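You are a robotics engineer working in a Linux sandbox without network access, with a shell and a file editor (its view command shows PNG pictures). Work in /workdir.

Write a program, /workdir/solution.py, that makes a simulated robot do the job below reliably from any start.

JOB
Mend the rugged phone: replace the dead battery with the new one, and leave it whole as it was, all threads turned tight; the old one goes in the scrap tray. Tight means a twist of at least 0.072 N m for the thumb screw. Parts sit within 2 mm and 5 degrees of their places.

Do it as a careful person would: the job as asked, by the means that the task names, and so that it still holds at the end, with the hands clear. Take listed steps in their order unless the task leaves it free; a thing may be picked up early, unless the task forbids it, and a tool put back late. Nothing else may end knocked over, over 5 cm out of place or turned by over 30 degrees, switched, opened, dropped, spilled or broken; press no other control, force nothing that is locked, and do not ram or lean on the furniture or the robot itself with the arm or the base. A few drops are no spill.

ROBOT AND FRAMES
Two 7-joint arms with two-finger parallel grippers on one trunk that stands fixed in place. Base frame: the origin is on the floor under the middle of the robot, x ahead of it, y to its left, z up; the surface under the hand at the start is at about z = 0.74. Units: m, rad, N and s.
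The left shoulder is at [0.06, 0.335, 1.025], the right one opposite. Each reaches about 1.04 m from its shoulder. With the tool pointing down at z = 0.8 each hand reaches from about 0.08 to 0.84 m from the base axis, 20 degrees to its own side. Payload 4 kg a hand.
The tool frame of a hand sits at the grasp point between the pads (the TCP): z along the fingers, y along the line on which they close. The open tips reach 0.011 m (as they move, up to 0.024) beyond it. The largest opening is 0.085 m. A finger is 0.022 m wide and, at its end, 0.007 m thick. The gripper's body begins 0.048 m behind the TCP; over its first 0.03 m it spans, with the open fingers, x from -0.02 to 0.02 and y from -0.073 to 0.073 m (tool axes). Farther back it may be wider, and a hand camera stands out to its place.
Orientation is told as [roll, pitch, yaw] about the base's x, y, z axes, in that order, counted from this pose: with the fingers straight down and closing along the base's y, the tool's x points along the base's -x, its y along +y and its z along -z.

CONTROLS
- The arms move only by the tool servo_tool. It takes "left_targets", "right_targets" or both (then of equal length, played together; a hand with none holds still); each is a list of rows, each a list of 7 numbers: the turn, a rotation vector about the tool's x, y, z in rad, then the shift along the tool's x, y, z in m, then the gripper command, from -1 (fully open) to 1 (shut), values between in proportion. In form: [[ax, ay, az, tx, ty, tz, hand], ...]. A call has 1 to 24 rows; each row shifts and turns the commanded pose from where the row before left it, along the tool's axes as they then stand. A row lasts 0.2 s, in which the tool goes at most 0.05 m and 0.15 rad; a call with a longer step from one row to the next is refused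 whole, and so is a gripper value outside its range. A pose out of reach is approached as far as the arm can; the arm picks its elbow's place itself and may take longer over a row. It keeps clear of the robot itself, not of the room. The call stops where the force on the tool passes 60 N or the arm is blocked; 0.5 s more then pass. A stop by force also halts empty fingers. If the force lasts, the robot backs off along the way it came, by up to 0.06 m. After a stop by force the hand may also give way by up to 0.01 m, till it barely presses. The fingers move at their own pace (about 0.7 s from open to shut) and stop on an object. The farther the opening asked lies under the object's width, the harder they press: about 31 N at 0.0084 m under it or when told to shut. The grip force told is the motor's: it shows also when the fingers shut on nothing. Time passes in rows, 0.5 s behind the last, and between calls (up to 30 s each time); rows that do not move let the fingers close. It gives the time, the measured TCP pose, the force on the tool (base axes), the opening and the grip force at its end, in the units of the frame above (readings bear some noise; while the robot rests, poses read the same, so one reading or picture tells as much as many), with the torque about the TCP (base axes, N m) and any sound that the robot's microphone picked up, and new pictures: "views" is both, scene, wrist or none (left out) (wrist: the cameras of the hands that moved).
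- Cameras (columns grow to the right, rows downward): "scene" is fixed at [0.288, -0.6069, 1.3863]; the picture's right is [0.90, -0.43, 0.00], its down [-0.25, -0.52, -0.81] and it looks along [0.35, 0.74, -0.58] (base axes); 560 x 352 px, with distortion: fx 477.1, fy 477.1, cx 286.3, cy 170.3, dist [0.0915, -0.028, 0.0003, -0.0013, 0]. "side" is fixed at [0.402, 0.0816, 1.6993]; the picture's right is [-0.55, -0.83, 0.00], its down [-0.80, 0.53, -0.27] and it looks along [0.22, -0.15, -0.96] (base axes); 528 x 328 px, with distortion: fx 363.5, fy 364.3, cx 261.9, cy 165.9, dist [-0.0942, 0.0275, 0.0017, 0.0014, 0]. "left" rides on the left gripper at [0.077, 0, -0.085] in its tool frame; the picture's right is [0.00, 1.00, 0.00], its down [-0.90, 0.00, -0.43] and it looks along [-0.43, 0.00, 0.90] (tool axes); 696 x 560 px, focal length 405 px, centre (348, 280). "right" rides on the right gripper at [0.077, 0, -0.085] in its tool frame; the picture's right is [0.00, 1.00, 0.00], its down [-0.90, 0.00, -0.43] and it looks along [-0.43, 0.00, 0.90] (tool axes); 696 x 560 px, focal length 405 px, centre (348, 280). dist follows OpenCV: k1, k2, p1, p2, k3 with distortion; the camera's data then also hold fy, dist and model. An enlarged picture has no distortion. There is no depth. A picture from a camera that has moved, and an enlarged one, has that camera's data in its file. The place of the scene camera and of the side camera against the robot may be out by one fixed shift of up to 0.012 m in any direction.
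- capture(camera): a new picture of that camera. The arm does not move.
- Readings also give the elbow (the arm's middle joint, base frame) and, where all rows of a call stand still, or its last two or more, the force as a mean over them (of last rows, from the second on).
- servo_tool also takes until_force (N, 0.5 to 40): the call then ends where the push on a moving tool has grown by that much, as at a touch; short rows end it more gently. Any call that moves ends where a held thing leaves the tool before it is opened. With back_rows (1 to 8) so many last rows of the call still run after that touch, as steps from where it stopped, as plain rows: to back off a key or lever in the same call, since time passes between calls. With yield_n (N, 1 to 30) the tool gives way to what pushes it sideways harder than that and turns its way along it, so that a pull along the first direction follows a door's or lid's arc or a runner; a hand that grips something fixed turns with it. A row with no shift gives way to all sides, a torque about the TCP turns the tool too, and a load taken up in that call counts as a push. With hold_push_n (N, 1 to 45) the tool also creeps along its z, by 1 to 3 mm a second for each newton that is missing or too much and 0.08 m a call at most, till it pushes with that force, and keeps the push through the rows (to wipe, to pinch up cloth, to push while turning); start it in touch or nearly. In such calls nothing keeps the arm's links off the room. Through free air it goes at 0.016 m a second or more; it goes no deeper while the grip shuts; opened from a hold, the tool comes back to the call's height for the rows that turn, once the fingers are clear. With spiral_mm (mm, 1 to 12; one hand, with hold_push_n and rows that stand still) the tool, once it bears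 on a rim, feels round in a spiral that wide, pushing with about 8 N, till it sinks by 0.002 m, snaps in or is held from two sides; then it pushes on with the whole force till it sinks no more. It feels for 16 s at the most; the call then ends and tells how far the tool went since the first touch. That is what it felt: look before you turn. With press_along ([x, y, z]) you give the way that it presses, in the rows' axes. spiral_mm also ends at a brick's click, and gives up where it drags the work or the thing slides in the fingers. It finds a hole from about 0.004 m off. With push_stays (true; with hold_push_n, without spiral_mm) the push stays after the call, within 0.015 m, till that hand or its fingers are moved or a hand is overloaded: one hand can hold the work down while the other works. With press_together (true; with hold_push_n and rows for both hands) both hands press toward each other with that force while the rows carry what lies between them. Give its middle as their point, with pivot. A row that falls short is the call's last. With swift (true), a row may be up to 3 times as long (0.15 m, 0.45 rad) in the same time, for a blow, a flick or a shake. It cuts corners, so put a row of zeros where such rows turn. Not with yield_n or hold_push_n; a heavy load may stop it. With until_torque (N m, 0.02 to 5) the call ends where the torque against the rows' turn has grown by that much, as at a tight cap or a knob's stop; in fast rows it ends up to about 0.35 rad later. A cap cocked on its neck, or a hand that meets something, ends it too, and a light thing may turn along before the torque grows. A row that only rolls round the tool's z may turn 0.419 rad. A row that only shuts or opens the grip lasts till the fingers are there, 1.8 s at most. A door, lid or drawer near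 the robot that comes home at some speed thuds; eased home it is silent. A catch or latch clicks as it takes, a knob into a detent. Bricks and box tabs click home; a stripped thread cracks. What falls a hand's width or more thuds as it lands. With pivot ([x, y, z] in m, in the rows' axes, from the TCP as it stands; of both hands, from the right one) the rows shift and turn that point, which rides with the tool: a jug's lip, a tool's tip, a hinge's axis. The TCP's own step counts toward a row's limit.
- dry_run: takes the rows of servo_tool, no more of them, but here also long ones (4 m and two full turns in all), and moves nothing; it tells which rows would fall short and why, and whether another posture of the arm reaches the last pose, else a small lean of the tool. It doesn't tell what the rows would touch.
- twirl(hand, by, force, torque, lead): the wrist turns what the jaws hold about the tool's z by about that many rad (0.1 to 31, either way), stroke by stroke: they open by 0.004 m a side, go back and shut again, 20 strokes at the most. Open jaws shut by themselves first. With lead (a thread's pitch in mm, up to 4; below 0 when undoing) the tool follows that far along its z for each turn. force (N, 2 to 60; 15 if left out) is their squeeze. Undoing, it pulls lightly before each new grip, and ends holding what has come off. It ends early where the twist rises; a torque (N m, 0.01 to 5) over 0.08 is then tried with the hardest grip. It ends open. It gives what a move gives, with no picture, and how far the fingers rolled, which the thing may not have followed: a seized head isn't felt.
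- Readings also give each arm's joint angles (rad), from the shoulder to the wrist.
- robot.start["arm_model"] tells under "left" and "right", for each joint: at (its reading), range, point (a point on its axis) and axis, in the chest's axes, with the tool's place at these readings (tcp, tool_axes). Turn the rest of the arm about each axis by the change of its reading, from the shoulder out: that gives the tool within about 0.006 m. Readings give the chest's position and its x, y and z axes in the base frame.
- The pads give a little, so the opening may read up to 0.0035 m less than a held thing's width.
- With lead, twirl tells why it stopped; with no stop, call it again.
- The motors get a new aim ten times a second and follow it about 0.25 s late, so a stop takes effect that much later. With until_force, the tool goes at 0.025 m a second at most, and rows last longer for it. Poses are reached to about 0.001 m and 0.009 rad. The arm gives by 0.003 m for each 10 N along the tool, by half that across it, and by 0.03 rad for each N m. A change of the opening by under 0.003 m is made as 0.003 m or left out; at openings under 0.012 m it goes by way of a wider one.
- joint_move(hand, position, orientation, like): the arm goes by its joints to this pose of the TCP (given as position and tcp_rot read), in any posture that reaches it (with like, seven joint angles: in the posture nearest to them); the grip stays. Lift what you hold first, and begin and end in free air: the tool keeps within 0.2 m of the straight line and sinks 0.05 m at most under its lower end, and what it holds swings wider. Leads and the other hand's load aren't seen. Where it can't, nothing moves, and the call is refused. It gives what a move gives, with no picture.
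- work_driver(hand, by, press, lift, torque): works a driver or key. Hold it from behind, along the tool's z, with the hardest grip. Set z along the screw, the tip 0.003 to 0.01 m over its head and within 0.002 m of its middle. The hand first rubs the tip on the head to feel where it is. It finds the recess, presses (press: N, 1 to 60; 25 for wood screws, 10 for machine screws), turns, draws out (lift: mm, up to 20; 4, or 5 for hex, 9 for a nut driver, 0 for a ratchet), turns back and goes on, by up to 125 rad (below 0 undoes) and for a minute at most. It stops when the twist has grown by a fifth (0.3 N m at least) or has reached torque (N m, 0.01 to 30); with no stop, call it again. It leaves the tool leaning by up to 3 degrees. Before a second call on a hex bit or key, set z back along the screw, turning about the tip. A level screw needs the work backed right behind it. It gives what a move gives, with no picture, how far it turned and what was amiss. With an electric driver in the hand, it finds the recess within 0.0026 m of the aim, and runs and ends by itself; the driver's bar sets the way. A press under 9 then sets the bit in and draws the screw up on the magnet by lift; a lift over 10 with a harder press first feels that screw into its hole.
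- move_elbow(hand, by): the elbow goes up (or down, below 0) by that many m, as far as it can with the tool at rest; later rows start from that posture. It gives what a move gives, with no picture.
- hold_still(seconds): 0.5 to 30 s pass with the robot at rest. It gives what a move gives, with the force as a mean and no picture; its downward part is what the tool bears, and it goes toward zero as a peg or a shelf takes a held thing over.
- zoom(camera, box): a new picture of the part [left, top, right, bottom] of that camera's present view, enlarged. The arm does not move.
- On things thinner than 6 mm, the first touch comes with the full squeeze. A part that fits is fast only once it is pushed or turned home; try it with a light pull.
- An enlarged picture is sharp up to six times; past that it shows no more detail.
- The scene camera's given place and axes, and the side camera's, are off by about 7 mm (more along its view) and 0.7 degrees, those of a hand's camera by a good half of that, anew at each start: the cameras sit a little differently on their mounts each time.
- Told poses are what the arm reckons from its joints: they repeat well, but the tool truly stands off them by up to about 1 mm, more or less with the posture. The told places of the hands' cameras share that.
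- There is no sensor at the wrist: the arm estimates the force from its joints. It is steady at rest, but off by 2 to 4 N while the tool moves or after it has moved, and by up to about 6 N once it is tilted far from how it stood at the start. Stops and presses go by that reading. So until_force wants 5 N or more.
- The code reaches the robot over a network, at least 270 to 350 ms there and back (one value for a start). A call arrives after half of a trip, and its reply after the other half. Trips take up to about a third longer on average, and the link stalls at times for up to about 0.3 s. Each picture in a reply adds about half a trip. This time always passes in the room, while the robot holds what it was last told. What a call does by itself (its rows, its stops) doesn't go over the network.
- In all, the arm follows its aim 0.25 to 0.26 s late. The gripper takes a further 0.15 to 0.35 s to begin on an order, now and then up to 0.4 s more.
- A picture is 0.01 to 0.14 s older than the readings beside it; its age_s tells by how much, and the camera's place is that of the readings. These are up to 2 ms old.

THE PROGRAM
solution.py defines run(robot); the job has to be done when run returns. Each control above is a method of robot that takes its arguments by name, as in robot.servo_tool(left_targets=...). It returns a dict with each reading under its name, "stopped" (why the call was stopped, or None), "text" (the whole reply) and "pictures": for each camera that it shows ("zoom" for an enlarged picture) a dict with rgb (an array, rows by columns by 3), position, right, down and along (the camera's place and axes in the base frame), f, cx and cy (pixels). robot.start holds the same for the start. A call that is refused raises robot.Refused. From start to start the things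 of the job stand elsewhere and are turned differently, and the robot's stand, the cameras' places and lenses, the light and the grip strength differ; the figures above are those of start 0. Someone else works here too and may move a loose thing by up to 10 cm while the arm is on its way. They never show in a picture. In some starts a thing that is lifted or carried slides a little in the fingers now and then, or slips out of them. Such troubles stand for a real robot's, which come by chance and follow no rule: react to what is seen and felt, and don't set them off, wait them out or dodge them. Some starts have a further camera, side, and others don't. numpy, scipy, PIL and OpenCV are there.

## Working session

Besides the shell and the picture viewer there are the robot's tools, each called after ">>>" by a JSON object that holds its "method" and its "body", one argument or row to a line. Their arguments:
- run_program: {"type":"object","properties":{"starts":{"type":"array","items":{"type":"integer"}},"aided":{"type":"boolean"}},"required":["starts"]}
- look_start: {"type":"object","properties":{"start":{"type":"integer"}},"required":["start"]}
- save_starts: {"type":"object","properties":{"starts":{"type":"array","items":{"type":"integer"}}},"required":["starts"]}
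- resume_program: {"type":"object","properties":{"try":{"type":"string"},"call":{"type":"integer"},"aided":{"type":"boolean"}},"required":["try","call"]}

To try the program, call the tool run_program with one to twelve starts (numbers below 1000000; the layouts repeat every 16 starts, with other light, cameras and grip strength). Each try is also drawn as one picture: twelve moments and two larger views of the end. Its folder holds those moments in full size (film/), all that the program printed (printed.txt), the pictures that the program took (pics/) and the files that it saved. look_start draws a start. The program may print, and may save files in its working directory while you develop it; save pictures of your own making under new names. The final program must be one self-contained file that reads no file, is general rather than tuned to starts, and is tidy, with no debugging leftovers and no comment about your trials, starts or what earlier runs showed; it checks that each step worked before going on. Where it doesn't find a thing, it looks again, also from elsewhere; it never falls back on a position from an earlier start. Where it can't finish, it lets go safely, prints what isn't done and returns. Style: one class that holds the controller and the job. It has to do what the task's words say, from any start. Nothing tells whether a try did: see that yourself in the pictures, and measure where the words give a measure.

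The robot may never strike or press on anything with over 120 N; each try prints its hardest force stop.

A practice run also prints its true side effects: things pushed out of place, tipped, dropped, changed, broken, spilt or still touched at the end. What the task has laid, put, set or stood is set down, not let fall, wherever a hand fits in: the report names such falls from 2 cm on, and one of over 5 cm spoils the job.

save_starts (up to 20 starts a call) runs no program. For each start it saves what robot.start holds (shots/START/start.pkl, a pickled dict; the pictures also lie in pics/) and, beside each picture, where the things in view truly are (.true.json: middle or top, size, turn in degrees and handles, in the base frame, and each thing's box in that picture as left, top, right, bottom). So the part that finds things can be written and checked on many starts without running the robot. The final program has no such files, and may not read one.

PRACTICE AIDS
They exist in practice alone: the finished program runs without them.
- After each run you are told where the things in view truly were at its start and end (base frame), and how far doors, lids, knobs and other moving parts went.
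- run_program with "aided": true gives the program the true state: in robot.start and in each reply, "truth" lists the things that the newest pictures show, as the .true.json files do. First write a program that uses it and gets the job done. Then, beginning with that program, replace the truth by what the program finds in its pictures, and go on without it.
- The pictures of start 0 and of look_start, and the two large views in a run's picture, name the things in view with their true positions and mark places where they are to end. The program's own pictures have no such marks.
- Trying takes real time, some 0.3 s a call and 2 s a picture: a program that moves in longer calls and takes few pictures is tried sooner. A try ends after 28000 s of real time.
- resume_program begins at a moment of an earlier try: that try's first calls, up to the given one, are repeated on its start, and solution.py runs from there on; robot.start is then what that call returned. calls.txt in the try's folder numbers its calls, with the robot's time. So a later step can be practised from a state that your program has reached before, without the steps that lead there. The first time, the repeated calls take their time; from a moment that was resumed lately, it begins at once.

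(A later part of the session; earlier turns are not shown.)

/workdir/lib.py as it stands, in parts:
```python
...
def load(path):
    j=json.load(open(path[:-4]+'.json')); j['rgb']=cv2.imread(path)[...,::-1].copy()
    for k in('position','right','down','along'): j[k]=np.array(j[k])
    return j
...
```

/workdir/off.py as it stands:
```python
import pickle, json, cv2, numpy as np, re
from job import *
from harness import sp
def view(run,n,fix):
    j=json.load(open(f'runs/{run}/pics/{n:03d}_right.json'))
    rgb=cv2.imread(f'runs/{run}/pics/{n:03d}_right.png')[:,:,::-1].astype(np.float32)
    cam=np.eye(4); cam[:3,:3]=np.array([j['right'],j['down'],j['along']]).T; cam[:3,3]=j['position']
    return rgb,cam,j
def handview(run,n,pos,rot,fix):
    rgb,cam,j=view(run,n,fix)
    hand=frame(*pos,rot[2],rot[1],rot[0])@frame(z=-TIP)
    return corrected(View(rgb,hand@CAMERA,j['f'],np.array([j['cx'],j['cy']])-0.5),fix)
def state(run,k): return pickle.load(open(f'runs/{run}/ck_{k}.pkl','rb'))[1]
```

```bash
cd /workdir; sed -n 800,1200p job.py
```

```text
        """Takes a part by whichever sides can be gripped, and lays it on a free place."""
        turns = [part.turn] if part is COVER else [part.turn, part.turn + PI / 2]
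        if not any(self.take(part, self.find(part), turn, aside) for aside in (0, 0.008, -0.008) for turn in turns):
            self.drag(part)
            raise Trouble(f'the {part.name} could not be gripped')
        self.put_down()

    def fetch(self, part):
        """Takes a part by its proper sides; one that lies badly is first moved to a free place."""
        pose = self.find(part)
        for _ in range(3):
            if tilt(pose) < LEVEL:
                if self.take(part, pose, part.turn):
                    if not self.on_phone(pose):
                        self.spots = [pose[:3, 3] - [0, 0, part.size[2]]] + self.spots
                    return
                missed, pose = pose, self.find(part)
                if np.linalg.norm(pose[:2, 3] - missed[:2, 3]) > 0.003:
                    continue
            self.choose_spots(part)
            self.shift(part)
            pose = self.find(part)
        raise Trouble(f'the {part.name} could not be gripped')

    def stance_for(self, pose):
        """The stance that brings the held part to a pose."""
        return stance_of(pose @ np.linalg.inv(self.held), -PI + 0.4)

    def carry_over(self, stance):
        self.travel(stance + up(-self.headroom(stance)))

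    def lose_load(self):
        part, self.load = self.load, None
        self.places[part.name] = frame(*self.hand_pose()[:2, 3], np.nan)
        raise Trouble(f'the {part.name} slipped out of the fingers')

    def release(self):
        if self.load:
            self.places[self.load.name], self.load = self.hand_pose() @ self.held, None
        self.grip(min(WIDE, self.reply['right_width'] + 0.008))
        self.rise(0.012)

    def put_down(self):
        """Sets the held part down on the first of the chosen places that proves to be free."""
        part = self.load
        for point in self.spots:
            top = point[2] + part.size[2]
            stance = self.stance_for(frame(*point[:2], top, heading(self.phone)))
            period = PI if self.on_phone(self.hand_pose()) else 2 * PI
            stance[3] = nearest_angle(stance[3], self.stance['right'][3], period)
            self.carry_over(stance)
            self.move(stance + up(0.014))
            if self.touch(stance[:3]) < 0.0055:
                self.release()
                self.places[part.name][2, 3] = min(top, self.places[part.name][2, 3])
                return
        self.release()

    def insert(self, part):
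        """Lowers the held part into its seat, and tries round about it where it meets an edge."""
        self.carry_over(self.stance_for(self.seat_of(part)))
        for number, offset in enumerate(SEARCH):
            stance = self.stance_for(self.seat_of(part) @ frame(*offset))
            self.move(stance + up(part.entry + 0.002), step=0.004)
            self.trim(0.6)
            if number % 3 == 0:
                slid = self.load_offset()
                if slid is None or abs(slid) > 0.0005:
                    raise Trouble(f'the {part.name} has slid in the fingers')
            if self.touch(stance[:3]) < 0.0022 + 0.0001 * number:
                if part.name in CLIPS:
                    self.push()
                if part.name not in CLIPS or self.snapped or self.hand_pose()[2, 3] < stance[2] + 0.0007:
                    return
            self.trim(0.3)
        raise Trouble(f'the {part.name} did not go into its place')

    def stand_aside(self):
        if self.on_phone(self.hand_pose()):
            self.travel(stance_at(self.phone[:3, 3] + [-0.02, -0.17, 0.05], self.stance['right'][3]))

    def phone_is_held(self):
        return self.reply['left_wrist_force'][2] > 15

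    def hold_phone(self):
        """The left hand holds the phone down in its jig, leaning out of the right hand's way."""
        if self.phone_is_held():
            return
        self.free_phone()
        self.stand_aside()
        yaw, lean = heading(self.phone) + 2.25, PI / 3
        corner = placed(self.phone, [-0.047, 0.031, 0])
        on_rim = stance_at(corner - 0.011 * frame(yaw=yaw, pitch=lean)[:3, 0], yaw, lean)
        self.swing('left', on_rim + up(0.08), LEFT_HOLDING)
        if not self.move(on_rim + up(0.012), hand='left') or abs(self.touch(on_rim[:3], hand='left')) > 0.007:
            raise Trouble('the left hand did not find the rim of the phone')
        self.bear_down([self.stance['left']] * 5, 30, 'left', push_stays=True)
        if not self.phone_is_held():
            raise Trouble('the left hand does not press on the phone')

    def free_phone(self):
        """Takes the left hand back to its place of rest."""
        if np.linalg.norm(self.stance['left'][:3] - LEFT_REST[:3]) > 0.05:
            self.stand_aside()
            self.rise(max(0.0, self.phone[2, 3] + 0.1 - self.stance['left'][2]), 0.02, 'left')
            self.swing('left', LEFT_REST, LEFT_RESTING)

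    # ------------------------------------------------------------------------ the screws

    def screw_point(self, side, height):
        """A point on a screw's axis, at a height above the underside of its head."""
        risen = PITCH * np.clip(self.undone[side], 0, FREE_TURNS)
        return placed(self.seat_of(COVER), [side * SCREW_X, 0, risen + height])

    def screw_stroke(self, side):
        return stroke_on(self.screw_point(side, 0.0012))

    def reach_screw(self, side):
        stances = self.screw_stroke(side)
        middle = stances[len(stances) // 2]
        self.travel(middle + up(0.014), 0.028)
        if not self.move(middle, step=0.004, until_force=8) and self.stance['right'][2] > middle[2] + 0.002:
            raise Trouble('the fingers met something beside a screw')

    def turn_screw(self, side, goal, squeeze=0.010, **options):
        """One stroke toward a count of turns undone; tells whether the hand got through it."""
        angle = 2 * PI * (goal - self.undone[side])
        stances = self.screw_stroke(side)[::1 if angle > 0 else -1]
        while len(stances) > 2 and abs(stances[-1][3] - stances[1][3]) > abs(angle):
            stances.pop(0)
        start, here = stances[0][3], self.stance['right'][3]
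        back = sorted((stance for stance in self.screw_stroke(side) if min(here, start) < stance[3] < max(here, start)),
                      key=lambda stance: abs(stance[3] - here))
        back = back[::2 if stances[0][4] else 1] + [stances[0]] * 2
        self.play([(stance, 0.028) for stance in back] + [(stances[0], squeeze)], swift=True)
        if abs(self.reply['right_width'] - HEAD) > 0.003:
            raise Trouble('the fingers missed a screw')
        push = 0.001 if angle < 0 and self.undone[side] > FREE_TURNS - 1.5 else 0.0     # starts the thread
        through = self.play([(stance + up(PITCH * (stance[3] - start) / (2 * PI) - push), squeeze)
                             for stance in stances[not push:]], **options)
        self.undone[side] += (self.stance['right'][3] - start) / (2 * PI)
        self.grip(0.028)
        return through

    def run_screw(self, side, goal):
        way = np.sign(goal - self.undone[side])
        self.reach_screw(side)
        while way * (goal - self.undone[side]) > 0:
            if not self.turn_screw(side, goal):
                raise Trouble('a screw could not be turned')

    def count_turns(self, side):
        """Feels by how many turns a screw stands out."""
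        top = self.feel(self.screw_point(side, HEAD_HEIGHT))
        self.undone[side] = (top - self.head_top.setdefault(side, top)) / PITCH
        return self.undone[side]

    def undo_screw(self, side):
        """Undoes a screw until it stands loose in the cover."""
        self.count_turns(side)
        for doubt in (1, 2):
            self.run_screw(side, FREE_TURNS + 0.3)
            if self.count_turns(side) > FREE_TURNS - doubt:
                return
        raise Trouble('a screw has not come free')

    def tighten_screw(self, side):
        """Runs a screw down, turns on until the pads slip on its head, and feels for the twist."""
        if not -2 < self.count_turns(side) < 8:
            raise Trouble('a screw does not stand in the cover')
        if self.undone[side] > 0.7:
            self.run_screw(side, -0.2)
            if self.count_turns(side) > 1.8:
                raise Trouble('a screw has not gone down')
        self.run_screw(side, min(self.undone[side], 0) - 0.8)
        if all(self.turn_screw(side, self.undone[side] - 0.15, squeeze, until_torque=TIGHT)
               for squeeze in (0.009, 0.008, 0.008, 0.007)):
            raise Trouble('a screw does not get tight')

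    # ------------------------------------------------------------------------ the steps

    def get_ready(self):
        """Brings both arms from whatever posture they have into the one that the job needs."""
        self.swing('left', LEFT_REST, LEFT_RESTING)
        self.grip(0.0, 'left')
        self.swing('right', RIGHT_READY, RIGHT_WORKING)

    def survey(self):
        """Finds the phone, calibrates the hand's camera on the cover, and feels the cover's height."""
        for view, point in self.sweep(self.phone[:3, 3], NOMINAL_RIM):
            cover = recognise(view, COVER, frame(*point + [0, 0, COVER.seat[1]]), 0.2)
            if cover is not None:
                break
        else:
            raise Trouble('the phone was not found')
        mat = spot(view, MAT, cover[:3, 3], 0.3, NOMINAL_RIM + MAT_Z)[0][1]
        views, poses = [], []
        for dx, dy, yaw, height in SURVEY:
            view = self.look(cover[:3, 3] + [dx, dy, 0], yaw, height)
            seen = recognise(view, COVER, cover, 0.02)
            if seen is not None:
                views.append(view)
                poses.append(fit(view, STRIPES, seen, FREE)[0])
        if len(views) < len(SURVEY) - 2:
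            raise Trouble('the cover was not seen clearly')
        top = self.feel(np.mean(poses, 0)[:3, 3], doubt=0.012)
        fix, cover, error = calibrate(views, poses, top)
        if error > 5:
            raise Trouble('the views of the cover do not agree')
        self.camera_fix = self.camera_fix + fix
        self.phone = cover @ frame(z=-COVER.seat[1])
        mat[2, 3] = self.phone[2, 3] + MAT_Z
        self.places = {part.name: self.seat_of(part) for part in (COVER, BRACKET, CONNECTOR, DEAD_BATTERY)}
        self.places[MAT.name], self.places[NEW_BATTERY.name] = mat, frame(*mat[:2, 3], np.nan)

    def remove(self, part):
        """Takes a part off the phone and lays it aside."""
        if self.on_phone(self.place_of(part)):
            self.choose_spots(part)
            if part.name in CLIPS and self.in_seat(part, self.places[part.name]):
                self.hold_phone()
            self.shift(part)
            if self.on_phone(self.find(part)):
                raise Trouble(f'the {part.name} still lies on the phone')

    def scrap_battery(self):
        """Sets the dead battery down in the scrap tray."""
        self.free_phone()
        if self.in_seat(DEAD_BATTERY, self.places[DEAD_BATTERY.name]):
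            self.find_tray()
            self.measure_phone(DEAD_BATTERY.turn)
        elif self.scrapped():
            return
        self.fetch(DEAD_BATTERY)
        tray = self.places[TRAY.name]
        point = [*tray[:2, 3], self.phone[2, 3] + 0.019]
        square = within_reach(point, nearest_angle(heading(tray), self.stance['right'][3], PI / 2))
        stance = square if abs(square[4]) < 0.1 else within_reach(point, bearing(point) - PI)
        self.carry_over(stance)
        stance[2] += MAT_Z - CARRY - self.headroom(stance)      # its lowest corner on the tray's floor
        self.move(stance + up(0.02))
        if self.touch(stance[:3]) > 0.012:
            raise Trouble('the dead battery met something above the floor of the tray')
        self.release()
        if not self.scrapped():
            raise Trouble('the dead battery is not in the tray')

    def install(self, part):
        """Puts a part in its place in the phone, and presses a clip till it snaps."""
        if not self.on_phone(self.place_of(part)):
            self.measure_phone(part.turn)
        elif part.name in CLIPS and self.in_seat(part, self.places[part.name]):
            self.hold_phone()
        self.fetch(part)
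        self.snapped = False
        self.insert(part)
        self.release()
        self.free_phone()
        top = self.seat_of(part)[:3, 3]
        if part.name in CLIPS and not self.snapped:
            if self.feel(top, part.turn, push=True) > top[2] + 0.0007 and not self.snapped:
                raise Trouble(f'the {part.name} has not snapped home')
        pose = self.find(part)
        if not self.in_seat(part, pose, 0.0035 if self.snapped else 0.002):
            raise Trouble(f'the {part.name} does not sit in its place')
        if part is COVER:
            self.phone = frame(*pose[:2, 3], self.phone[2, 3], heading(pose))

    def clear_hands(self):
        self.free_phone()
        self.travel(stance_at(self.phone[:3, 3] + [-0.25, -0.05, 0.25], -0.5 * PI), WIDE, exact=False)

    def attempt(self, step, *arguments):
        """Does a step; after trouble it lets go safely and tries again. Tells whether it is done."""
        for _ in range(8):
            try:
                step(*arguments)
                return True
            except (Trouble, self.robot.Refused) as trouble:
                print(f'Trouble: {trouble}.')
                self.let_go()
        return False

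    def let_go(self):
        """Frees the right hand: what it holds is set down first."""
        for action in (self.put_down, self.release) if self.load else (self.release,):
            try:
                self.follow('right')
                return action()
            except (Trouble, self.robot.Refused) as trouble:
                print(f'Trouble: {trouble}.')

    def steps(self):
        screws = {'far': 1, 'near': -1}
        return [('get the arms ready', self.get_ready), ('find the phone', self.survey),
                *[(f'undo the {name} screw', self.undo_screw, side) for name, side in screws.items()],
                *[(f'take off the {part.name}', self.remove, part) for part in (COVER, BRACKET, CONNECTOR)],
                ('scrap the dead battery', self.scrap_battery),
                *[(f'put in the {part.name}', self.install, part) for part in (NEW_BATTERY, CONNECTOR, BRACKET, COVER)],
                *[(f'tighten the {name} screw', self.tighten_screw, side) for name, side in screws.items()]]

    def work(self):
        steps = self.steps()
        while steps and self.attempt(*steps[0][1:]):
            steps.pop(0)
        self.attempt(self.clear_hands)
        print('Not done: ' + ', '.join(step[0] for step in steps) + '.' if steps else 'The phone is mended.')


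def run(robot):
    Mender(robot).work()
```

```bash
cd /workdir; cp job.py solution.py; ls runs | tail -5
```

```text
075_start159
075_start170
075_start189
075_start196
075_start206
```

>>> {"method": "run_program", "body": {
  "starts": [208,209,210,211,212,213,214,215,216,217,218,219]
}}

```text
start 208: the program ran to its end; ended at 983 s after 389 calls; force stops 0; side effects: none; picture: runs/076_start208/film.png
truly, at the start (base frame, m): new battery middle [0.683, -0.166, 0.747], turned -86.0 degrees; back cover middle [0.669, -0.02, 0.769], turned -90.0 degrees; thumb screw middle [0.61, -0.02, 0.775], turned -90.0 degrees; thumb screw middle [0.728, -0.02, 0.775], turned -90.0 degrees; fix scrap top [0.516, -0.033, 0.744], turned -90.0 degrees; scrap tray middle [0.516, -0.033, 0.755], turned -90.0 degrees; rugged phone middle [0.678, -0.02, 0.762], turned -90.0 degrees
truly, at the end (base frame, m): new battery middle [0.662, -0.019, 0.76], turned -91.0 degrees; back cover middle [0.67, -0.02, 0.769], turned -91.0 degrees; thumb screw middle [0.61, -0.019, 0.775], turned 2.0 degrees; thumb screw middle [0.728, -0.02, 0.775], turned -14.0 degrees; dead battery middle [0.521, -0.032, 0.747], turned -90.0 degrees; fix scrap top [0.516, -0.033, 0.744], turned -90.0 degrees; scrap tray middle [0.516, -0.033, 0.755], turned -90.0 degrees; rugged phone middle [0.678, -0.02, 0.762], turned -90.0 degrees
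The phone is mended.

start 209: the program ran to its end; ended at 1612 s after 711 calls; force stops 0; side effects: none; picture: runs/076_start209/film.png
truly, at the start (base frame, m): new battery middle [0.627, -0.193, 0.747], turned -125.0 degrees; back cover middle [0.619, -0.02, 0.769], turned -90.0 degrees; thumb screw middle [0.56, -0.02, 0.775], turned -90.0 degrees; thumb screw middle [0.678, -0.02, 0.775], turned -90.0 degrees; fix scrap top [0.618, 0.17, 0.744], turned -90.0 degrees; rugged phone middle [0.628, -0.02, 0.762], turned -90.0 degrees; scrap tray middle [0.618, 0.17, 0.755], turned -90.0 degrees; leaflet middle [0.846, -0.05, 0.873], turned -84.0 degrees
truly, at the end (base frame, m): new battery middle [0.612, -0.019, 0.76], turned -90.0 degrees; back cover middle [0.446, -0.185, 0.745], turned -90.0 degrees; battery connector middle [0.648, -0.019, 0.765], turned -90.0 degrees; battery bracket middle [0.716, -0.3, 0.747], turned -58.0 degrees; thumb screw middle [0.387, -0.184, 0.751], turned 24.0 degrees; thumb screw middle [0.505, -0.185, 0.751], turned 26.0 degrees; dead battery middle [0.624, 0.172, 0.747], turned -138.0 degrees; fix scrap top [0.618, 0.17, 0.744], turned -90.0 degrees; rugged phone middle [0.629, -0.019, 0.762], turned -90.0 degrees; scrap tray middle [0.618, 0.17, 0.755], turned -90.0 degrees
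Trouble: the bracket could not be gripped.
Trouble: the bracket could not be gripped.
Trouble: the bracket could not be gripped.
Trouble: the bracket could not be gripped.
Trouble: the bracket could not be gripped.
Trouble: the bracket could not be gripped.
Trouble: the bracket could not be gripped.
Trouble: the bracket could not be gripped.
Not done: put in the bracket, put in the cover, tighten the far screw, tighten the near screw.

start 210: the program ran to its end; ended at 1128 s after 442 calls; force stops 0; side effects: none; picture: runs/076_start210/film.png
truly, at the start (base frame, m): new battery middle [0.735, -0.181, 0.747], turned -58.0 degrees; back cover middle [0.669, 0.03, 0.769], turned -90.0 degrees; thumb screw middle [0.61, 0.03, 0.775], turned -90.0 degrees; thumb screw middle [0.728, 0.03, 0.775], turned -90.0 degrees; fix scrap top [0.668, 0.22, 0.744], turned -90.0 degrees; scrap tray middle [0.668, 0.22, 0.755], turned -90.0 degrees; rugged phone middle [0.678, 0.03, 0.762], turned -90.0 degrees
truly, at the end (base frame, m): new battery middle [0.661, 0.03, 0.76], turned -91.0 degrees; back cover middle [0.67, 0.03, 0.769], turned -91.0 degrees; thumb screw middle [0.61, 0.031, 0.775], turned -10.0 degrees; thumb screw middle [0.728, 0.03, 0.775], turned 0.0 degrees; dead battery middle [0.676, 0.224, 0.747], turned -138.0 degrees; fix scrap top [0.668, 0.22, 0.744], turned -90.0 degrees; rugged phone middle [0.678, 0.03, 0.762], turned -91.0 degrees; scrap tray middle [0.668, 0.22, 0.755], turned -90.0 degrees
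The phone is mended.

start 211: the program ran to its end; ended at 857 s after 332 calls; force stops 0; side effects: none; picture: runs/076_start211/film.png
truly, at the start (base frame, m): new battery middle [0.663, -0.331, 0.747], turned -57.0 degrees; back cover middle [0.619, -0.12, 0.769], turned -90.0 degrees; thumb screw middle [0.56, -0.12, 0.775], turned -90.0 degrees; thumb screw middle [0.678, -0.12, 0.775], turned -90.0 degrees; fix scrap top [0.618, 0.07, 0.744], turned -90.0 degrees; scrap tray middle [0.618, 0.07, 0.755], turned -90.0 degrees; rugged phone middle [0.628, -0.12, 0.762], turned -90.0 degrees; leaflet middle [0.87, 0.005, 0.873], turned -90.0 degrees
truly, at the end (base frame, m): new battery middle [0.611, -0.119, 0.76], turned -91.0 degrees; back cover middle [0.62, -0.12, 0.769], turned -91.0 degrees; thumb screw middle [0.56, -0.119, 0.775], turned -8.0 degrees; thumb screw middle [0.678, -0.12, 0.775], turned -4.0 degrees; dead battery middle [0.624, 0.07, 0.747], turned -90.0 degrees; fix scrap top [0.618, 0.07, 0.744], turned -90.0 degrees; rugged phone middle [0.628, -0.12, 0.762], turned -90.0 degrees; scrap tray middle [0.618, 0.07, 0.755], turned -90.0 degrees
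The phone is mended.

start 212: the program ran to its end; ended at 1107 s after 420 calls; force stops 0; side effects: none; picture: runs/076_start212/film.png
truly, at the start (base frame, m): new battery middle [0.747, -0.286, 0.747], turned -65.0 degrees; back cover middle [0.719, -0.07, 0.769], turned -90.0 degrees; thumb screw middle [0.66, -0.07, 0.775], turned -90.0 degrees; thumb screw middle [0.778, -0.07, 0.775], turned -90.0 degrees; fix scrap top [0.718, 0.12, 0.744], turned -90.0 degrees; scrap tray middle [0.718, 0.12, 0.755], turned -90.0 degrees; rugged phone middle [0.728, -0.07, 0.762], turned -90.0 degrees
truly, at the end (base frame, m): new battery middle [0.711, -0.07, 0.76], turned -90.0 degrees; back cover middle [0.718, -0.07, 0.769], turned -90.0 degrees; thumb screw middle [0.66, -0.07, 0.775], turned -3.0 degrees; thumb screw middle [0.778, -0.07, 0.775], turned 26.0 degrees; dead battery middle [0.727, 0.124, 0.747], turned -145.0 degrees; fix scrap top [0.718, 0.12, 0.744], turned -90.0 degrees; rugged phone middle [0.728, -0.07, 0.762], turned -90.0 degrees
Trouble: the connector did not come along.
The phone is mended.

start 213: the program ran to its end; ended at 915 s after 357 calls; force stops 0; side effects: none; picture: runs/076_start213/film.png
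truly, at the start (base frame, m): new battery middle [0.652, -0.176, 0.747], turned -78.0 degrees; back cover middle [0.619, -0.02, 0.769], turned -90.0 degrees; thumb screw middle [0.56, -0.02, 0.775], turned -90.0 degrees; thumb screw middle [0.678, -0.02, 0.775], turned -90.0 degrees; fix scrap top [0.618, 0.17, 0.744], turned -90.0 degrees; scrap tray middle [0.618, 0.17, 0.755], turned -90.0 degrees; rugged phone middle [0.628, -0.02, 0.762], turned -90.0 degrees
truly, at the end (base frame, m): new battery middle [0.611, -0.02, 0.76], turned -91.0 degrees; back cover middle [0.619, -0.02, 0.769], turned -90.0 degrees; thumb screw middle [0.56, -0.019, 0.775], turned 14.0 degrees; thumb screw middle [0.678, -0.02, 0.775], turned 4.0 degrees; dead battery middle [0.624, 0.171, 0.747], turned -138.0 degrees; fix scrap top [0.618, 0.17, 0.744], turned -90.0 degrees; rugged phone middle [0.628, -0.02, 0.762], turned -90.0 degrees; scrap tray middle [0.618, 0.17, 0.755], turned -90.0 degrees
Trouble: the dead battery slipped out of the fingers.
The phone is mended.

start 214: the program ran to its end; ended at 936 s after 357 calls; force stops 0; side effects: none; picture: runs/076_start214/film.png
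truly, at the start (base frame, m): new battery middle [0.654, -0.189, 0.747], turned -86.0 degrees; back cover middle [0.619, -0.02, 0.769], turned -90.0 degrees; thumb screw middle [0.56, -0.02, 0.775], turned -90.0 degrees; thumb screw middle [0.678, -0.02, 0.775], turned -90.0 degrees; fix scrap top [0.618, 0.17, 0.744], turned -90.0 degrees; scrap tray middle [0.618, 0.17, 0.755], turned -90.0 degrees; rugged phone middle [0.628, -0.02, 0.762], turned -90.0 degrees
truly, at the end (base frame, m): new battery middle [0.611, -0.02, 0.76], turned -90.0 degrees; back cover middle [0.619, -0.019, 0.769], turned -90.0 degrees; thumb screw middle [0.56, -0.019, 0.775], turned -9.0 degrees; thumb screw middle [0.678, -0.02, 0.775], turned 1.0 degrees; dead battery middle [0.625, 0.172, 0.747], turned -138.0 degrees; fix scrap top [0.618, 0.17, 0.744], turned -90.0 degrees; rugged phone middle [0.628, -0.019, 0.762], turned -90.0 degrees; scrap tray middle [0.618, 0.17, 0.755], turned -90.0 degrees
Trouble: the cover slipped out of the fingers.
The phone is mended.

start 215: the program ran to its end; ended at 1009 s after 425 calls; force stops 0; side effects: none; picture: runs/076_start215/film.png
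truly, at the start (base frame, m): new battery middle [0.595, -0.185, 0.753], turned -121.0 degrees; back cover middle [0.619, -0.02, 0.769], turned -90.0 degrees; thumb screw middle [0.56, -0.02, 0.775], turned -90.0 degrees; thumb screw middle [0.678, -0.02, 0.775], turned -90.0 degrees; fix scrap top [0.618, 0.17, 0.744], turned -90.0 degrees; scrap tray middle [0.618, 0.17, 0.755], turned -90.0 degrees; rugged phone middle [0.628, -0.02, 0.762], turned -90.0 degrees
truly, at the end (base frame, m): new battery middle [0.61, -0.02, 0.76], turned -90.0 degrees; back cover middle [0.618, -0.02, 0.769], turned -90.0 degrees; thumb screw middle [0.559, -0.02, 0.775], turned -3.0 degrees; thumb screw middle [0.677, -0.02, 0.775], turned -5.0 degrees; dead battery middle [0.623, 0.172, 0.747], turned -138.0 degrees; fix scrap top [0.618, 0.17, 0.744], turned -90.0 degrees; rugged phone middle [0.627, -0.02, 0.762], turned -90.0 degrees; scrap tray middle [0.618, 0.17, 0.755], turned -90.0 degrees
Trouble: the new battery slipped out of the fingers.
Trouble: the connector has slid in the fingers.
Trouble: the connector has slid in the fingers.
The phone is mended.

start 216: the program ran to its end; ended at 882 s after 349 calls; force stops 0; side effects: none; picture: runs/076_start216/film.png
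truly, at the start (base frame, m): new battery middle [0.589, -0.229, 0.753], turned -102.0 degrees; back cover middle [0.619, -0.07, 0.769], turned -90.0 degrees; thumb screw middle [0.56, -0.07, 0.775], turned -90.0 degrees; thumb screw middle [0.678, -0.07, 0.775], turned -90.0 degrees; fix scrap top [0.618, 0.12, 0.744], turned -90.0 degrees; scrap tray middle [0.618, 0.12, 0.755], turned -90.0 degrees; rugged phone middle [0.628, -0.07, 0.762], turned -90.0 degrees
truly, at the end (base frame, m): new battery middle [0.611, -0.07, 0.76], turned -90.0 degrees; back cover middle [0.62, -0.07, 0.769], turned -90.0 degrees; thumb screw middle [0.56, -0.07, 0.775], turned -9.0 degrees; thumb screw middle [0.678, -0.07, 0.775], turned 4.0 degrees; dead battery middle [0.623, 0.121, 0.747], turned -90.0 degrees; fix scrap top [0.618, 0.12, 0.744], turned -90.0 degrees; rugged phone middle [0.628, -0.07, 0.762], turned -90.0 degrees; scrap tray middle [0.618, 0.12, 0.755], turned -90.0 degrees
The phone is mended.

start 217: the program ran to its end; ended at 1138 s after 450 calls; force stops 0; side effects: none; picture: runs/076_start217/film.png
truly, at the start (base frame, m): new battery middle [0.627, -0.174, 0.747], turned -84.0 degrees; back cover middle [0.619, 0.03, 0.769], turned -90.0 degrees; thumb screw middle [0.56, 0.03, 0.775], turned -90.0 degrees; thumb screw middle [0.678, 0.03, 0.775], turned -90.0 degrees; fix scrap top [0.618, 0.22, 0.744], turned -90.0 degrees; scrap tray middle [0.618, 0.22, 0.755], turned -90.0 degrees; rugged phone middle [0.628, 0.03, 0.762], turned -90.0 degrees
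truly, at the end (base frame, m): new battery middle [0.611, 0.03, 0.76], turned -90.0 degrees; back cover middle [0.619, 0.03, 0.769], turned -90.0 degrees; thumb screw middle [0.56, 0.03, 0.775], turned -10.0 degrees; thumb screw middle [0.678, 0.03, 0.775], turned -20.0 degrees; dead battery middle [0.627, 0.223, 0.747], turned -135.0 degrees; fix scrap top [0.618, 0.22, 0.744], turned -90.0 degrees; rugged phone middle [0.628, 0.03, 0.762], turned -90.0 degrees; scrap tray middle [0.618, 0.22, 0.755], turned -90.0 degrees
Trouble: the new battery slipped out of the fingers.
The phone is mended.

start 218: the program ran to its end; ended at 869 s after 335 calls; force stops 0; side effects: none; picture: runs/076_start218/film.png
truly, at the start (base frame, m): new battery middle [0.635, -0.201, 0.747], turned -87.0 degrees; back cover middle [0.619, -0.02, 0.769], turned -90.0 degrees; thumb screw middle [0.56, -0.02, 0.775], turned -90.0 degrees; thumb screw middle [0.678, -0.02, 0.775], turned -90.0 degrees; fix scrap top [0.618, 0.17, 0.744], turned -90.0 degrees; scrap tray middle [0.618, 0.17, 0.755], turned -90.0 degrees; rugged phone middle [0.628, -0.02, 0.762], turned -90.0 degrees; leaflet middle [0.858, 0.052, 0.873], turned -91.0 degrees
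truly, at the end (base frame, m): new battery middle [0.612, -0.02, 0.76], turned -91.0 degrees; back cover middle [0.619, -0.02, 0.769], turned -90.0 degrees; thumb screw middle [0.56, -0.02, 0.775], turned -5.0 degrees; thumb screw middle [0.678, -0.02, 0.775], turned 2.0 degrees; dead battery middle [0.623, 0.172, 0.747], turned -138.0 degrees; fix scrap top [0.618, 0.17, 0.744], turned -90.0 degrees; rugged phone middle [0.628, -0.02, 0.762], turned -90.0 degrees; scrap tray middle [0.618, 0.17, 0.755], turned -90.0 degrees
The phone is mended.

start 219: the program ran to its end; ended at 1029 s after 403 calls; force stops 0; side effects: none; picture: runs/076_start219/film.png
truly, at the start (base frame, m): new battery middle [0.767, -0.273, 0.747], turned -122.0 degrees; back cover middle [0.719, -0.07, 0.769], turned -90.0 degrees; thumb screw middle [0.66, -0.07, 0.775], turned -90.0 degrees; thumb screw middle [0.778, -0.07, 0.775], turned -90.0 degrees; fix scrap top [0.718, 0.12, 0.744], turned -90.0 degrees; rugged phone middle [0.728, -0.07, 0.762], turned -90.0 degrees; scrap tray middle [0.718, 0.12, 0.755], turned -90.0 degrees
truly, at the end (base frame, m): new battery middle [0.711, -0.07, 0.76], turned -91.0 degrees; back cover middle [0.72, -0.07, 0.769], turned -90.0 degrees; thumb screw middle [0.66, -0.069, 0.775], turned 1.0 degrees; thumb screw middle [0.778, -0.07, 0.775], turned 2.0 degrees; dead battery middle [0.727, 0.122, 0.747], turned -145.0 degrees; fix scrap top [0.718, 0.12, 0.744], turned -90.0 degrees; rugged phone middle [0.728, -0.07, 0.762], turned -90.0 degrees
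The phone is mended.
```

View /workdir/runs/076_start209/film.png

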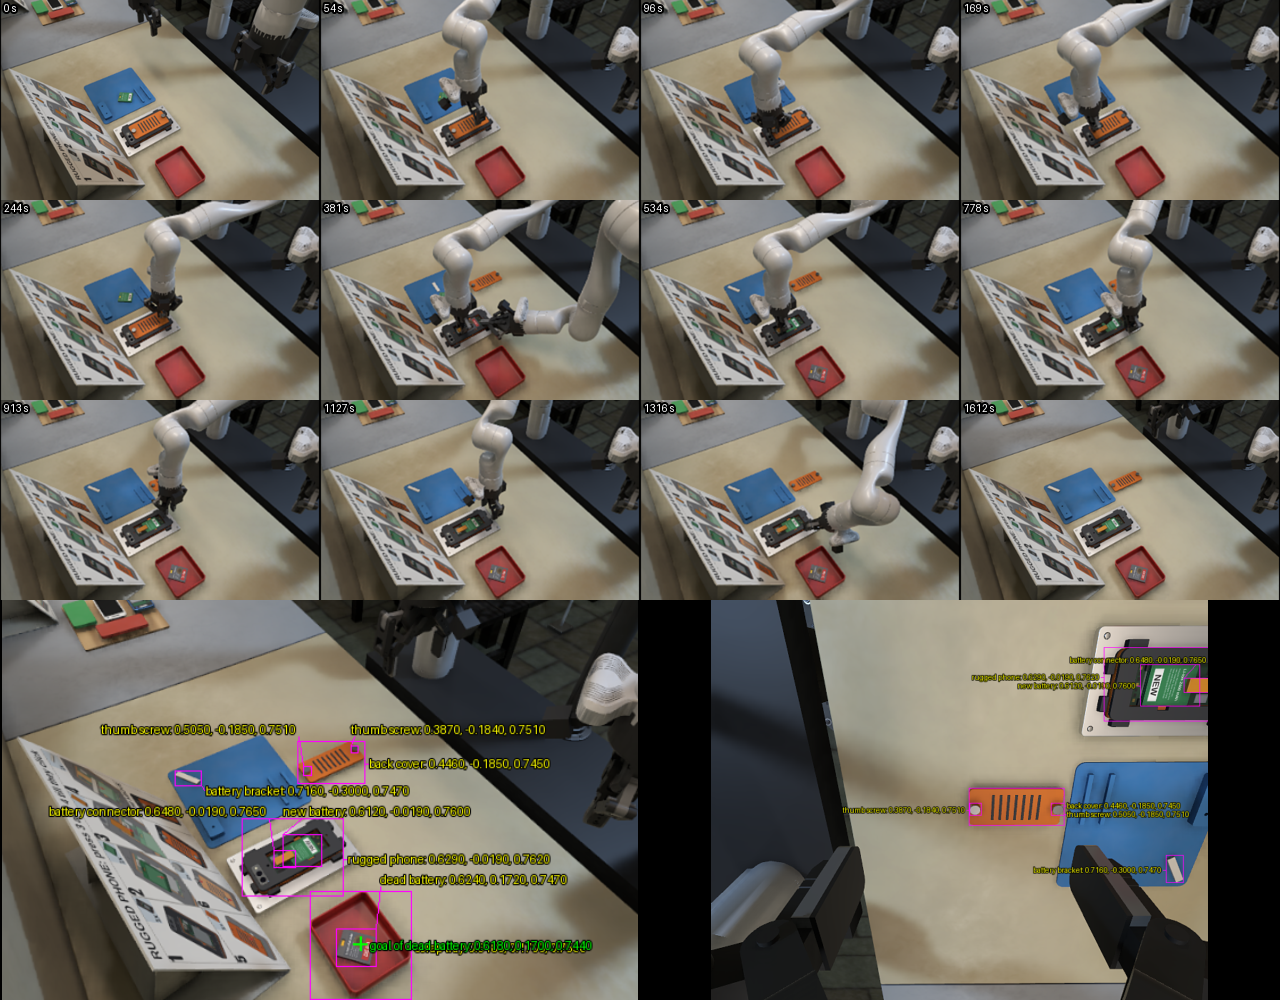

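```bash
cd /workdir; ls runs/076_start209 runs/076_start209/pics | head -30; cat pic.py; wc -l runs/076_start209/calls.txt; sed -n 215,300p runs/076_start209/calls.txt | cut -c1-200
```

```text
runs/076_start209:
calls.txt
film
film.png
pics
printed.txt
solution.py

runs/076_start209/pics:
000_left.json
000_left.png
000_right.json
000_right.png
000_scene.json
000_scene.png
000_side.json
000_side.png
007_right.json
007_right.png
010_right.json
010_right.png
012_right.json
012_right.png
015_right.json
015_right.png
017_right.json
017_right.png
020_right.json
020_right.png
022_right.json
import sys
from t12 import *
run=sys.argv[1]; V=views(run); ims=[V[int(c)]().rgb[::-1,::-1,::-1] for c in sys.argv[2:]]
if len(ims)>1 and len(ims)%2: ims.append(ims[0]*0)
cv2.imwrite('v.png',(ims[0] if len(ims)==1 else np.vstack([np.hstack(ims[i:i+2]) for i in range(0,len(ims),2)])).astype(np.uint8))
711 runs/076_start209/calls.txt
215 542.2 s servo_tool
216 544.3 s servo_tool
217 544.6 s capture
218 548.0 s servo_tool
219 548.4 s capture
220 551.1 s servo_tool
221 551.5 s capture
222 557.3 s servo_tool
223 557.7 s capture
224 566.2 s servo_tool
225 566.5 s capture
226 571.3 s servo_tool
227 574.6 s servo_tool
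228 576.9 s servo_tool
229 578.5 s servo_tool
230 579.9 s servo_tool
231 581.8 s servo_tool
232 584.0 s servo_tool
233 584.3 s capture
234 591.4 s servo_tool
235 591.8 s capture
236 597.0 s servo_tool
237 597.5 s capture
238 606.0 s servo_tool
239 606.4 s capture
240 610.8 s servo_tool
241 612.0 s servo_tool
242 614.1 s servo_tool
243 615.9 s servo_tool
244 617.8 s servo_tool
245 619.9 s servo_tool
246 620.3 s capture
247 623.7 s servo_tool
248 625.5 s servo_tool
249 627.4 s servo_tool
250 629.2 s servo_tool
251 631.2 s servo_tool
252 633.3 s servo_tool
253 633.7 s capture
254 636.3 s servo_tool
255 638.2 s servo_tool
256 640.1 s servo_tool
257 640.5 s capture
258 642.9 s servo_tool
259 643.2 s capture
260 646.9 s servo_tool
261 649.1 s servo_tool
262 650.9 s servo_tool
263 653.2 s servo_tool
264 653.6 s capture
265 657.5 s servo_tool
266 659.7 s servo_tool
267 661.6 s servo_tool
268 663.6 s servo_tool
269 664.0 s capture
270 671.7 s servo_tool
271 672.2 s capture
272 678.3 s servo_tool
273 678.6 s capture
274 687.1 s servo_tool
275 687.6 s capture
276 694.0 s servo_tool
277 694.4 s capture
278 699.3 s servo_tool
279 699.7 s capture
280 703.4 s servo_tool
281 706.1 s servo_tool
282 707.8 s servo_tool
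283 709.7 s servo_tool
284 711.8 s servo_tool
285 712.2 s capture
286 716.8 s servo_tool
287 720.1 s servo_tool
288 722.5 s servo_tool
289 723.9 s servo_tool
290 725.8 s servo_tool
291 727.6 s servo_tool
292 730.6 s servo_tool
293 731.0 s capture
294 734.8 s servo_tool
295 737.6 s servo_tool
296 739.2 s servo_tool
297 740.8 s servo_tool
298 742.6 s servo_tool
299 744.5 s servo_tool
300 746.5 s servo_tool
```

```bash
cd /workdir; cat t12.py | head -40; python3 pic.py 076_start209 259 264 269 271 273 275; python3 - <<'E'
import json
for c in (253,257,259,264,269,271,273,275,277,279,285):
    try:
        j=json.load(open(f'/workdir/runs/076_start209/pics/{c:03d}_right.json'));print(c,j['position'],j['along'])
    except Exception as e: print(c,e)
E
```

```text
from off import *
import job, harness, sys, glob
np.set_printoptions(precision=4,suppress=True,linewidth=200)
def views(run):
    """pair capture calls with picture files"""
    L=open(f'runs/{run}/log.txt').read().split('\n'); last=None; caps=[]
    for l in L:
        m=re.match(r'\s+\[(\d+)\] r\d+ .*? p=(\[.*?\]) e=.*? r=(\[.*?\])',l)
        if m: last=(json.loads(m[2]),json.loads(m[3]))
        m=re.match(r'\s+\[(\d+)\] capture',l)
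        if m: caps.append((int(m[1]),last))
    files=sorted(int(f.split('/')[-1].split('_')[0]) for f in glob.glob(f'runs/{run}/pics/*_right.png'))[1:]
    fix=state(run,1)['camera_fix']
    return {c:(lambda n=n,p=p:handview(run,n,p[0],p[1],fix)) for (c,p),n in zip(caps,files)}
if __name__=='__main__':
    run='044_start18'; V=views(run); S=state(run,6); ph=S['phone']; seat=ph@frame(DEAD_BATTERY.seat[0],0,DEAD_BATTERY.seat[1]); print(sp(seat))
    for c in (156,182,184):
        v=V[c]()
        p,s=fit(v,DEAD_LABEL,snap(v,DEAD_LABEL,seat,0.004),FLAT); print(c,'marks',sp(p),s,right_way(v,p),right_way(v,p@frame(2*LABEL_X,yaw=PI)))
        for r in rough_poses(v,DEAD_BATTERY,seat,0.05):
            p,s=match(v,DEAD_BATTERY,r)
            if s>0.4: print('    ',sp(r),sp(p),round(s,2),right_way(v,p))
    for c in (170,172,174,176,180):
        v=V[c](); print(c,[(round(s,2),sp(p)) for s,p in spot(v,DEAD_BATTERY._replace(size=LABEL_SIZE,colour='red'),seat[:3,3],0.2,0.751,4)])
        for z in (0.751,0.7735):
          for r in rough_poses(v,DEAD_BATTERY,frame(0.65,0.0,z),0.2):
            p,s=match(v,DEAD_BATTERY,r)
            if s>0.45: print('    ',sp(r),sp(p),round(s,2),right_way(v,p))
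253 [Errno 2] No such file or directory: '/workdir/runs/076_start209/pics/253_right.json'
257 [Errno 2] No such file or directory: '/workdir/runs/076_start209/pics/257_right.json'
259 [0.7173, -0.0208, 0.9164] [-0.433, 0.003, -0.9015]
264 [Errno 2] No such file or directory: '/workdir/runs/076_start209/pics/264_right.json'
269 [Errno 2] No such file or directory: '/workdir/runs/076_start209/pics/269_right.json'
271 [Errno 2] No such file or directory: '/workdir/runs/076_start209/pics/271_right.json'
273 [Errno 2] No such file or directory: '/workdir/runs/076_start209/pics/273_right.json'
275 [Errno 2] No such file or directory: '/workdir/runs/076_start209/pics/275_right.json'
277 [Errno 2] No such file or directory: '/workdir/runs/076_start209/pics/277_right.json'
279 [Errno 2] No such file or directory: '/workdir/runs/076_start209/pics/279_right.json'
285 [Errno 2] No such file or directory: '/workdir/runs/076_start209/pics/285_right.json'Traceback (most recent call last):
  File "/workdir/pic.py", line 3, in <module>
    run=sys.argv[1]; V=views(run); ims=[V[int(c)]().rgb[::-1,::-1,::-1] for c in sys.argv[2:]]
                       ~~~~~^^^^^
  File "/workdir/t12.py", line 6, in views
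    L=open(f'runs/{run}/log.txt').read().split('\n'); last=None; caps=[]
      ~~~~^^^^^^^^^^^^^^^^^^^^^^^
FileNotFoundError: [Errno 2] No such file or directory: 'runs/076_start209/log.txt'
```

View /workdir/v.png

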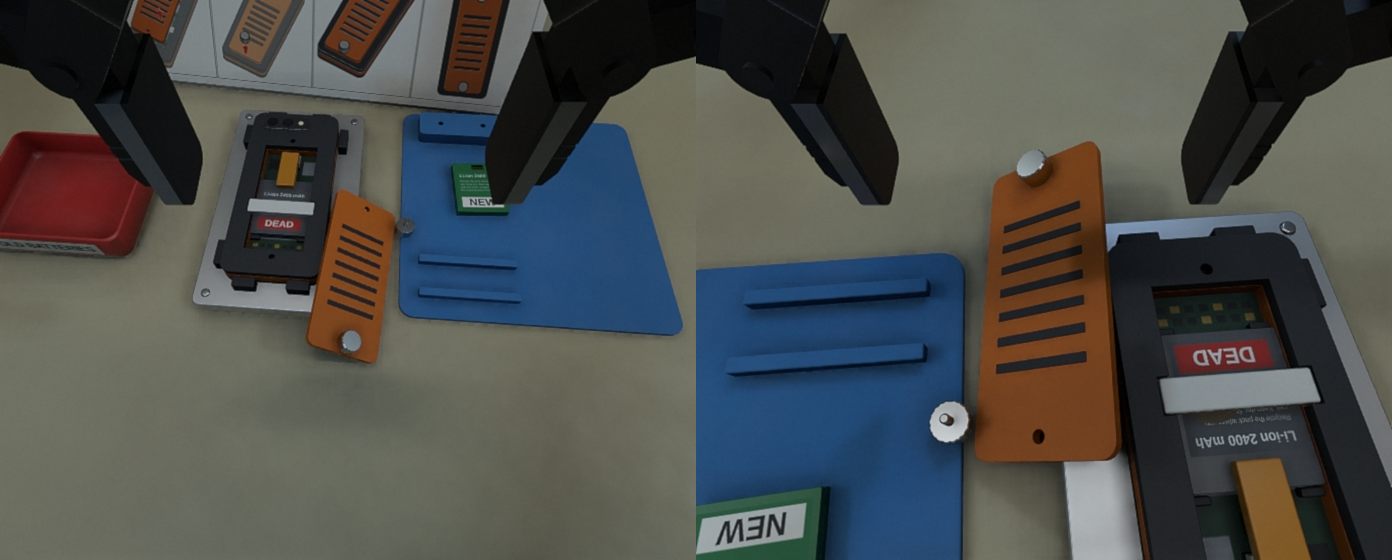

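```bash
cd /workdir; cat > raw.py <<'E'
import sys,json,glob,cv2,numpy as np
def caps(run):
    calls=[int(l.split()[0]) for l in open(f'runs/{run}/calls.txt') if 'capture' in l]
    files=sorted(glob.glob(f'runs/{run}/pics/*_right.png'),key=lambda f:int(f.split('/')[-1].split('_')[0]))[1:]
    return dict(zip(calls,files))
if __name__=='__main__':
    C=caps(sys.argv[1]); ims=[]
    for c in sys.argv[2:]:
        f=C[int(c)]; j=json.load(open(f[:-3]+'json')); print(c,f,j['position'],j['along'])
        im=cv2.imread(f)[::-1,::-1].copy(); cv2.putText(im,c,(5,25),0,0.9,(0,255,255),2); ims.append(im)
    while len(ims)%3 and len(ims)>3: ims.append(ims[0]*0)
    n=min(3,len(ims)); im=np.vstack([np.hstack(ims[i:i+n]) for i in range(0,len(ims),n)])
    cv2.imwrite('v.png',cv2.resize(im,None,fx=0.75,fy=0.75,interpolation=cv2.INTER_AREA) if n==3 else im)
E
python3 raw.py 076_start209 259 264 269 271 273 275 277 279 285
```

```text
259 runs/076_start209/pics/304_right.png [0.6955, -0.099, 0.8981] [-0.0011, 0.4265, -0.9044]
264 runs/076_start209/pics/309_right.png [0.6959, -0.0963, 0.896] [-0.0016, 0.4266, -0.9044]
269 runs/076_start209/pics/315_right.png [0.6927, -0.0932, 0.8964] [-0.0004, 0.4271, -0.9042]
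271 runs/076_start209/pics/317_right.png [0.5143, -0.2006, 1.0025] [0.4231, -0.0892, -0.9017]
273 runs/076_start209/pics/319_right.png [0.6936, -0.0934, 0.8923] [-0.0022, 0.4306, -0.9025]
275 runs/076_start209/pics/321_right.png [0.5743, -0.0193, 1.0428] [0.4322, 0.0278, -0.9014]
277 runs/076_start209/pics/323_right.png [0.7053, 0.11, 0.8971] [-0.3873, -0.1923, -0.9017]
279 runs/076_start209/pics/326_right.png [0.6275, 0.0356, 0.9025] [-0.4282, -0.0073, -0.9036]
285 runs/076_start209/pics/332_right.png [0.6353, 0.0345, 0.9216] [-0.4292, -0.0015, -0.9032]
```

View /workdir/v.png

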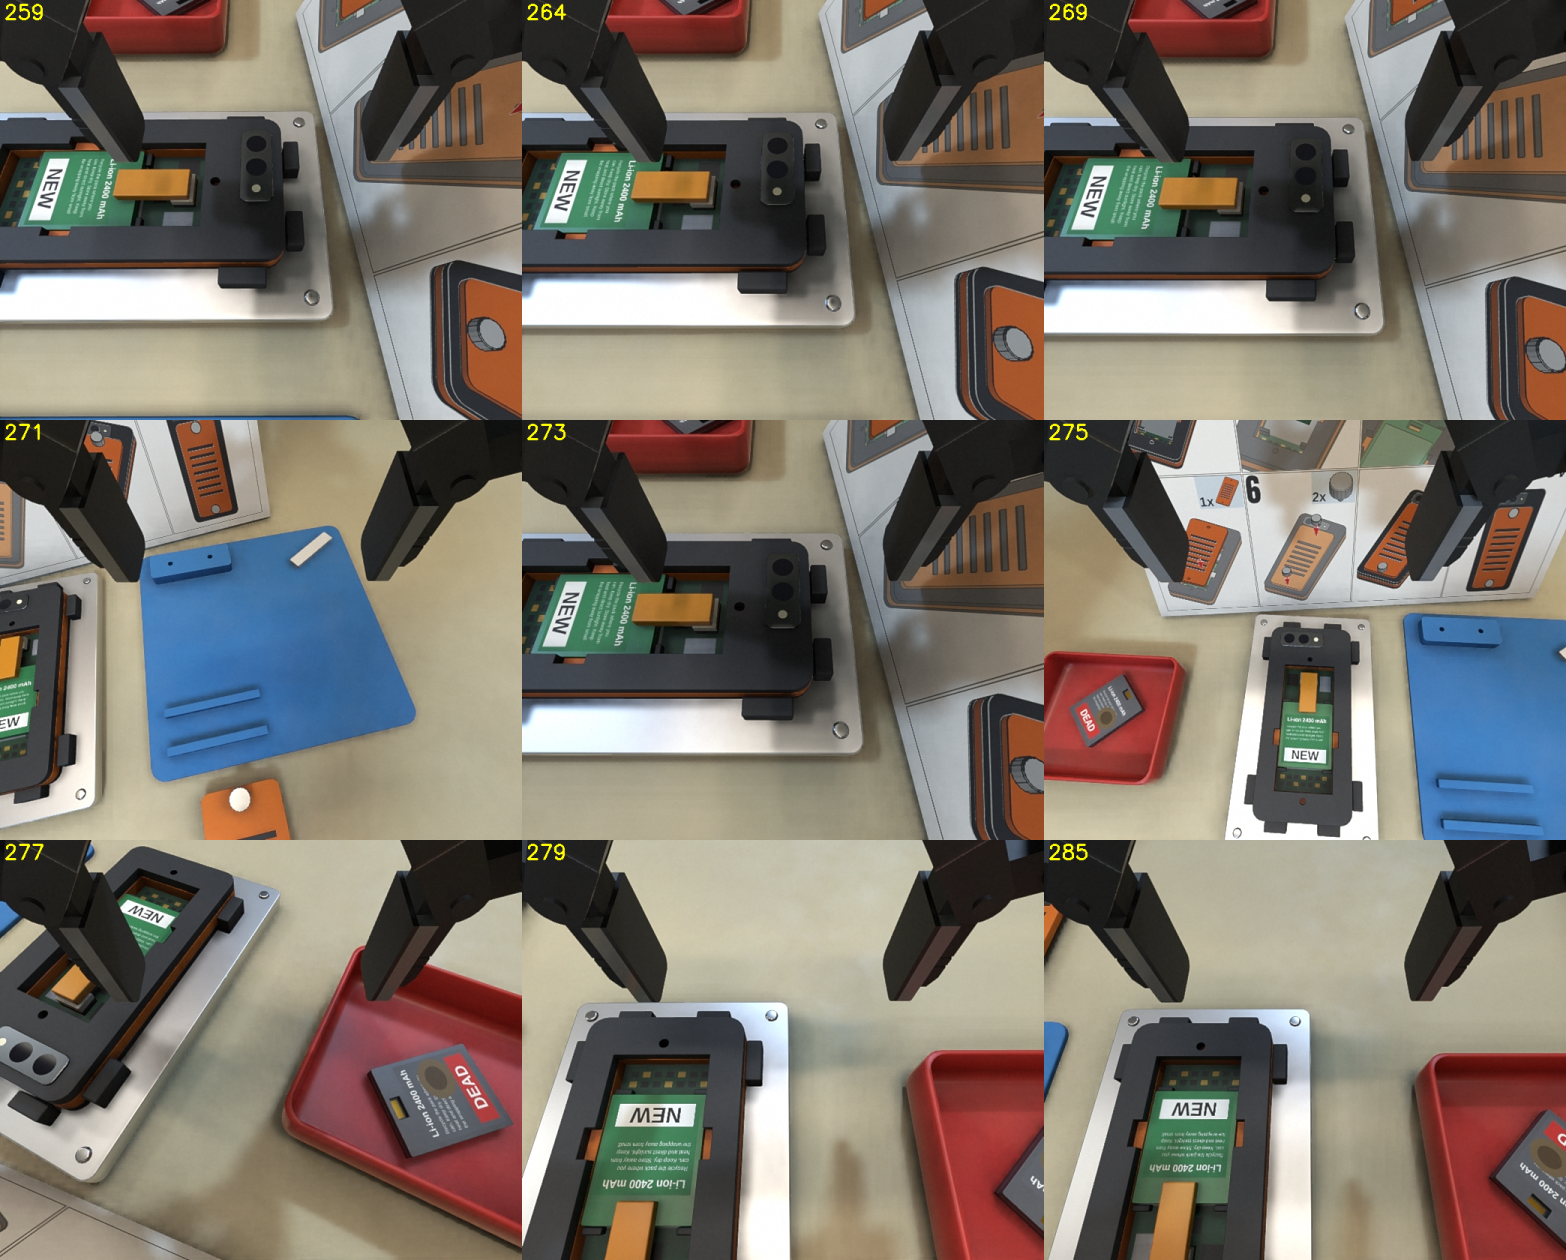

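```bash
cd /workdir; python3 raw.py 076_start209 217 219 221 223 225 233 235 237 239
```

```text
217 runs/076_start209/pics/259_right.png [0.7173, -0.0208, 0.9164] [-0.433, 0.003, -0.9015]
219 runs/076_start209/pics/261_right.png [0.6177, -0.0927, 0.9181] [-0.0007, 0.4315, -0.9021]
221 runs/076_start209/pics/263_right.png [0.6346, -0.3361, 0.8967] [-0.0013, 0.4314, -0.9022]
223 runs/076_start209/pics/265_right.png [0.4981, -0.2256, 1.0428] [0.4137, -0.1147, -0.9031]
225 runs/076_start209/pics/268_right.png [0.7383, -0.1698, 0.9168] [-0.0907, 0.428, -0.8993]
233 runs/076_start209/pics/276_right.png [0.7778, -0.092, 0.9295] [-0.4336, 0.001, -0.9011]
235 runs/076_start209/pics/278_right.png [0.5634, -0.0866, 1.0432] [0.4298, -0.0146, -0.9028]
237 runs/076_start209/pics/281_right.png [0.517, -0.2081, 1.0423] [0.418, -0.1017, -0.9028]
239 runs/076_start209/pics/283_right.png [0.7265, -0.1536, 0.9232] [-0.0663, 0.4276, -0.9016]
```

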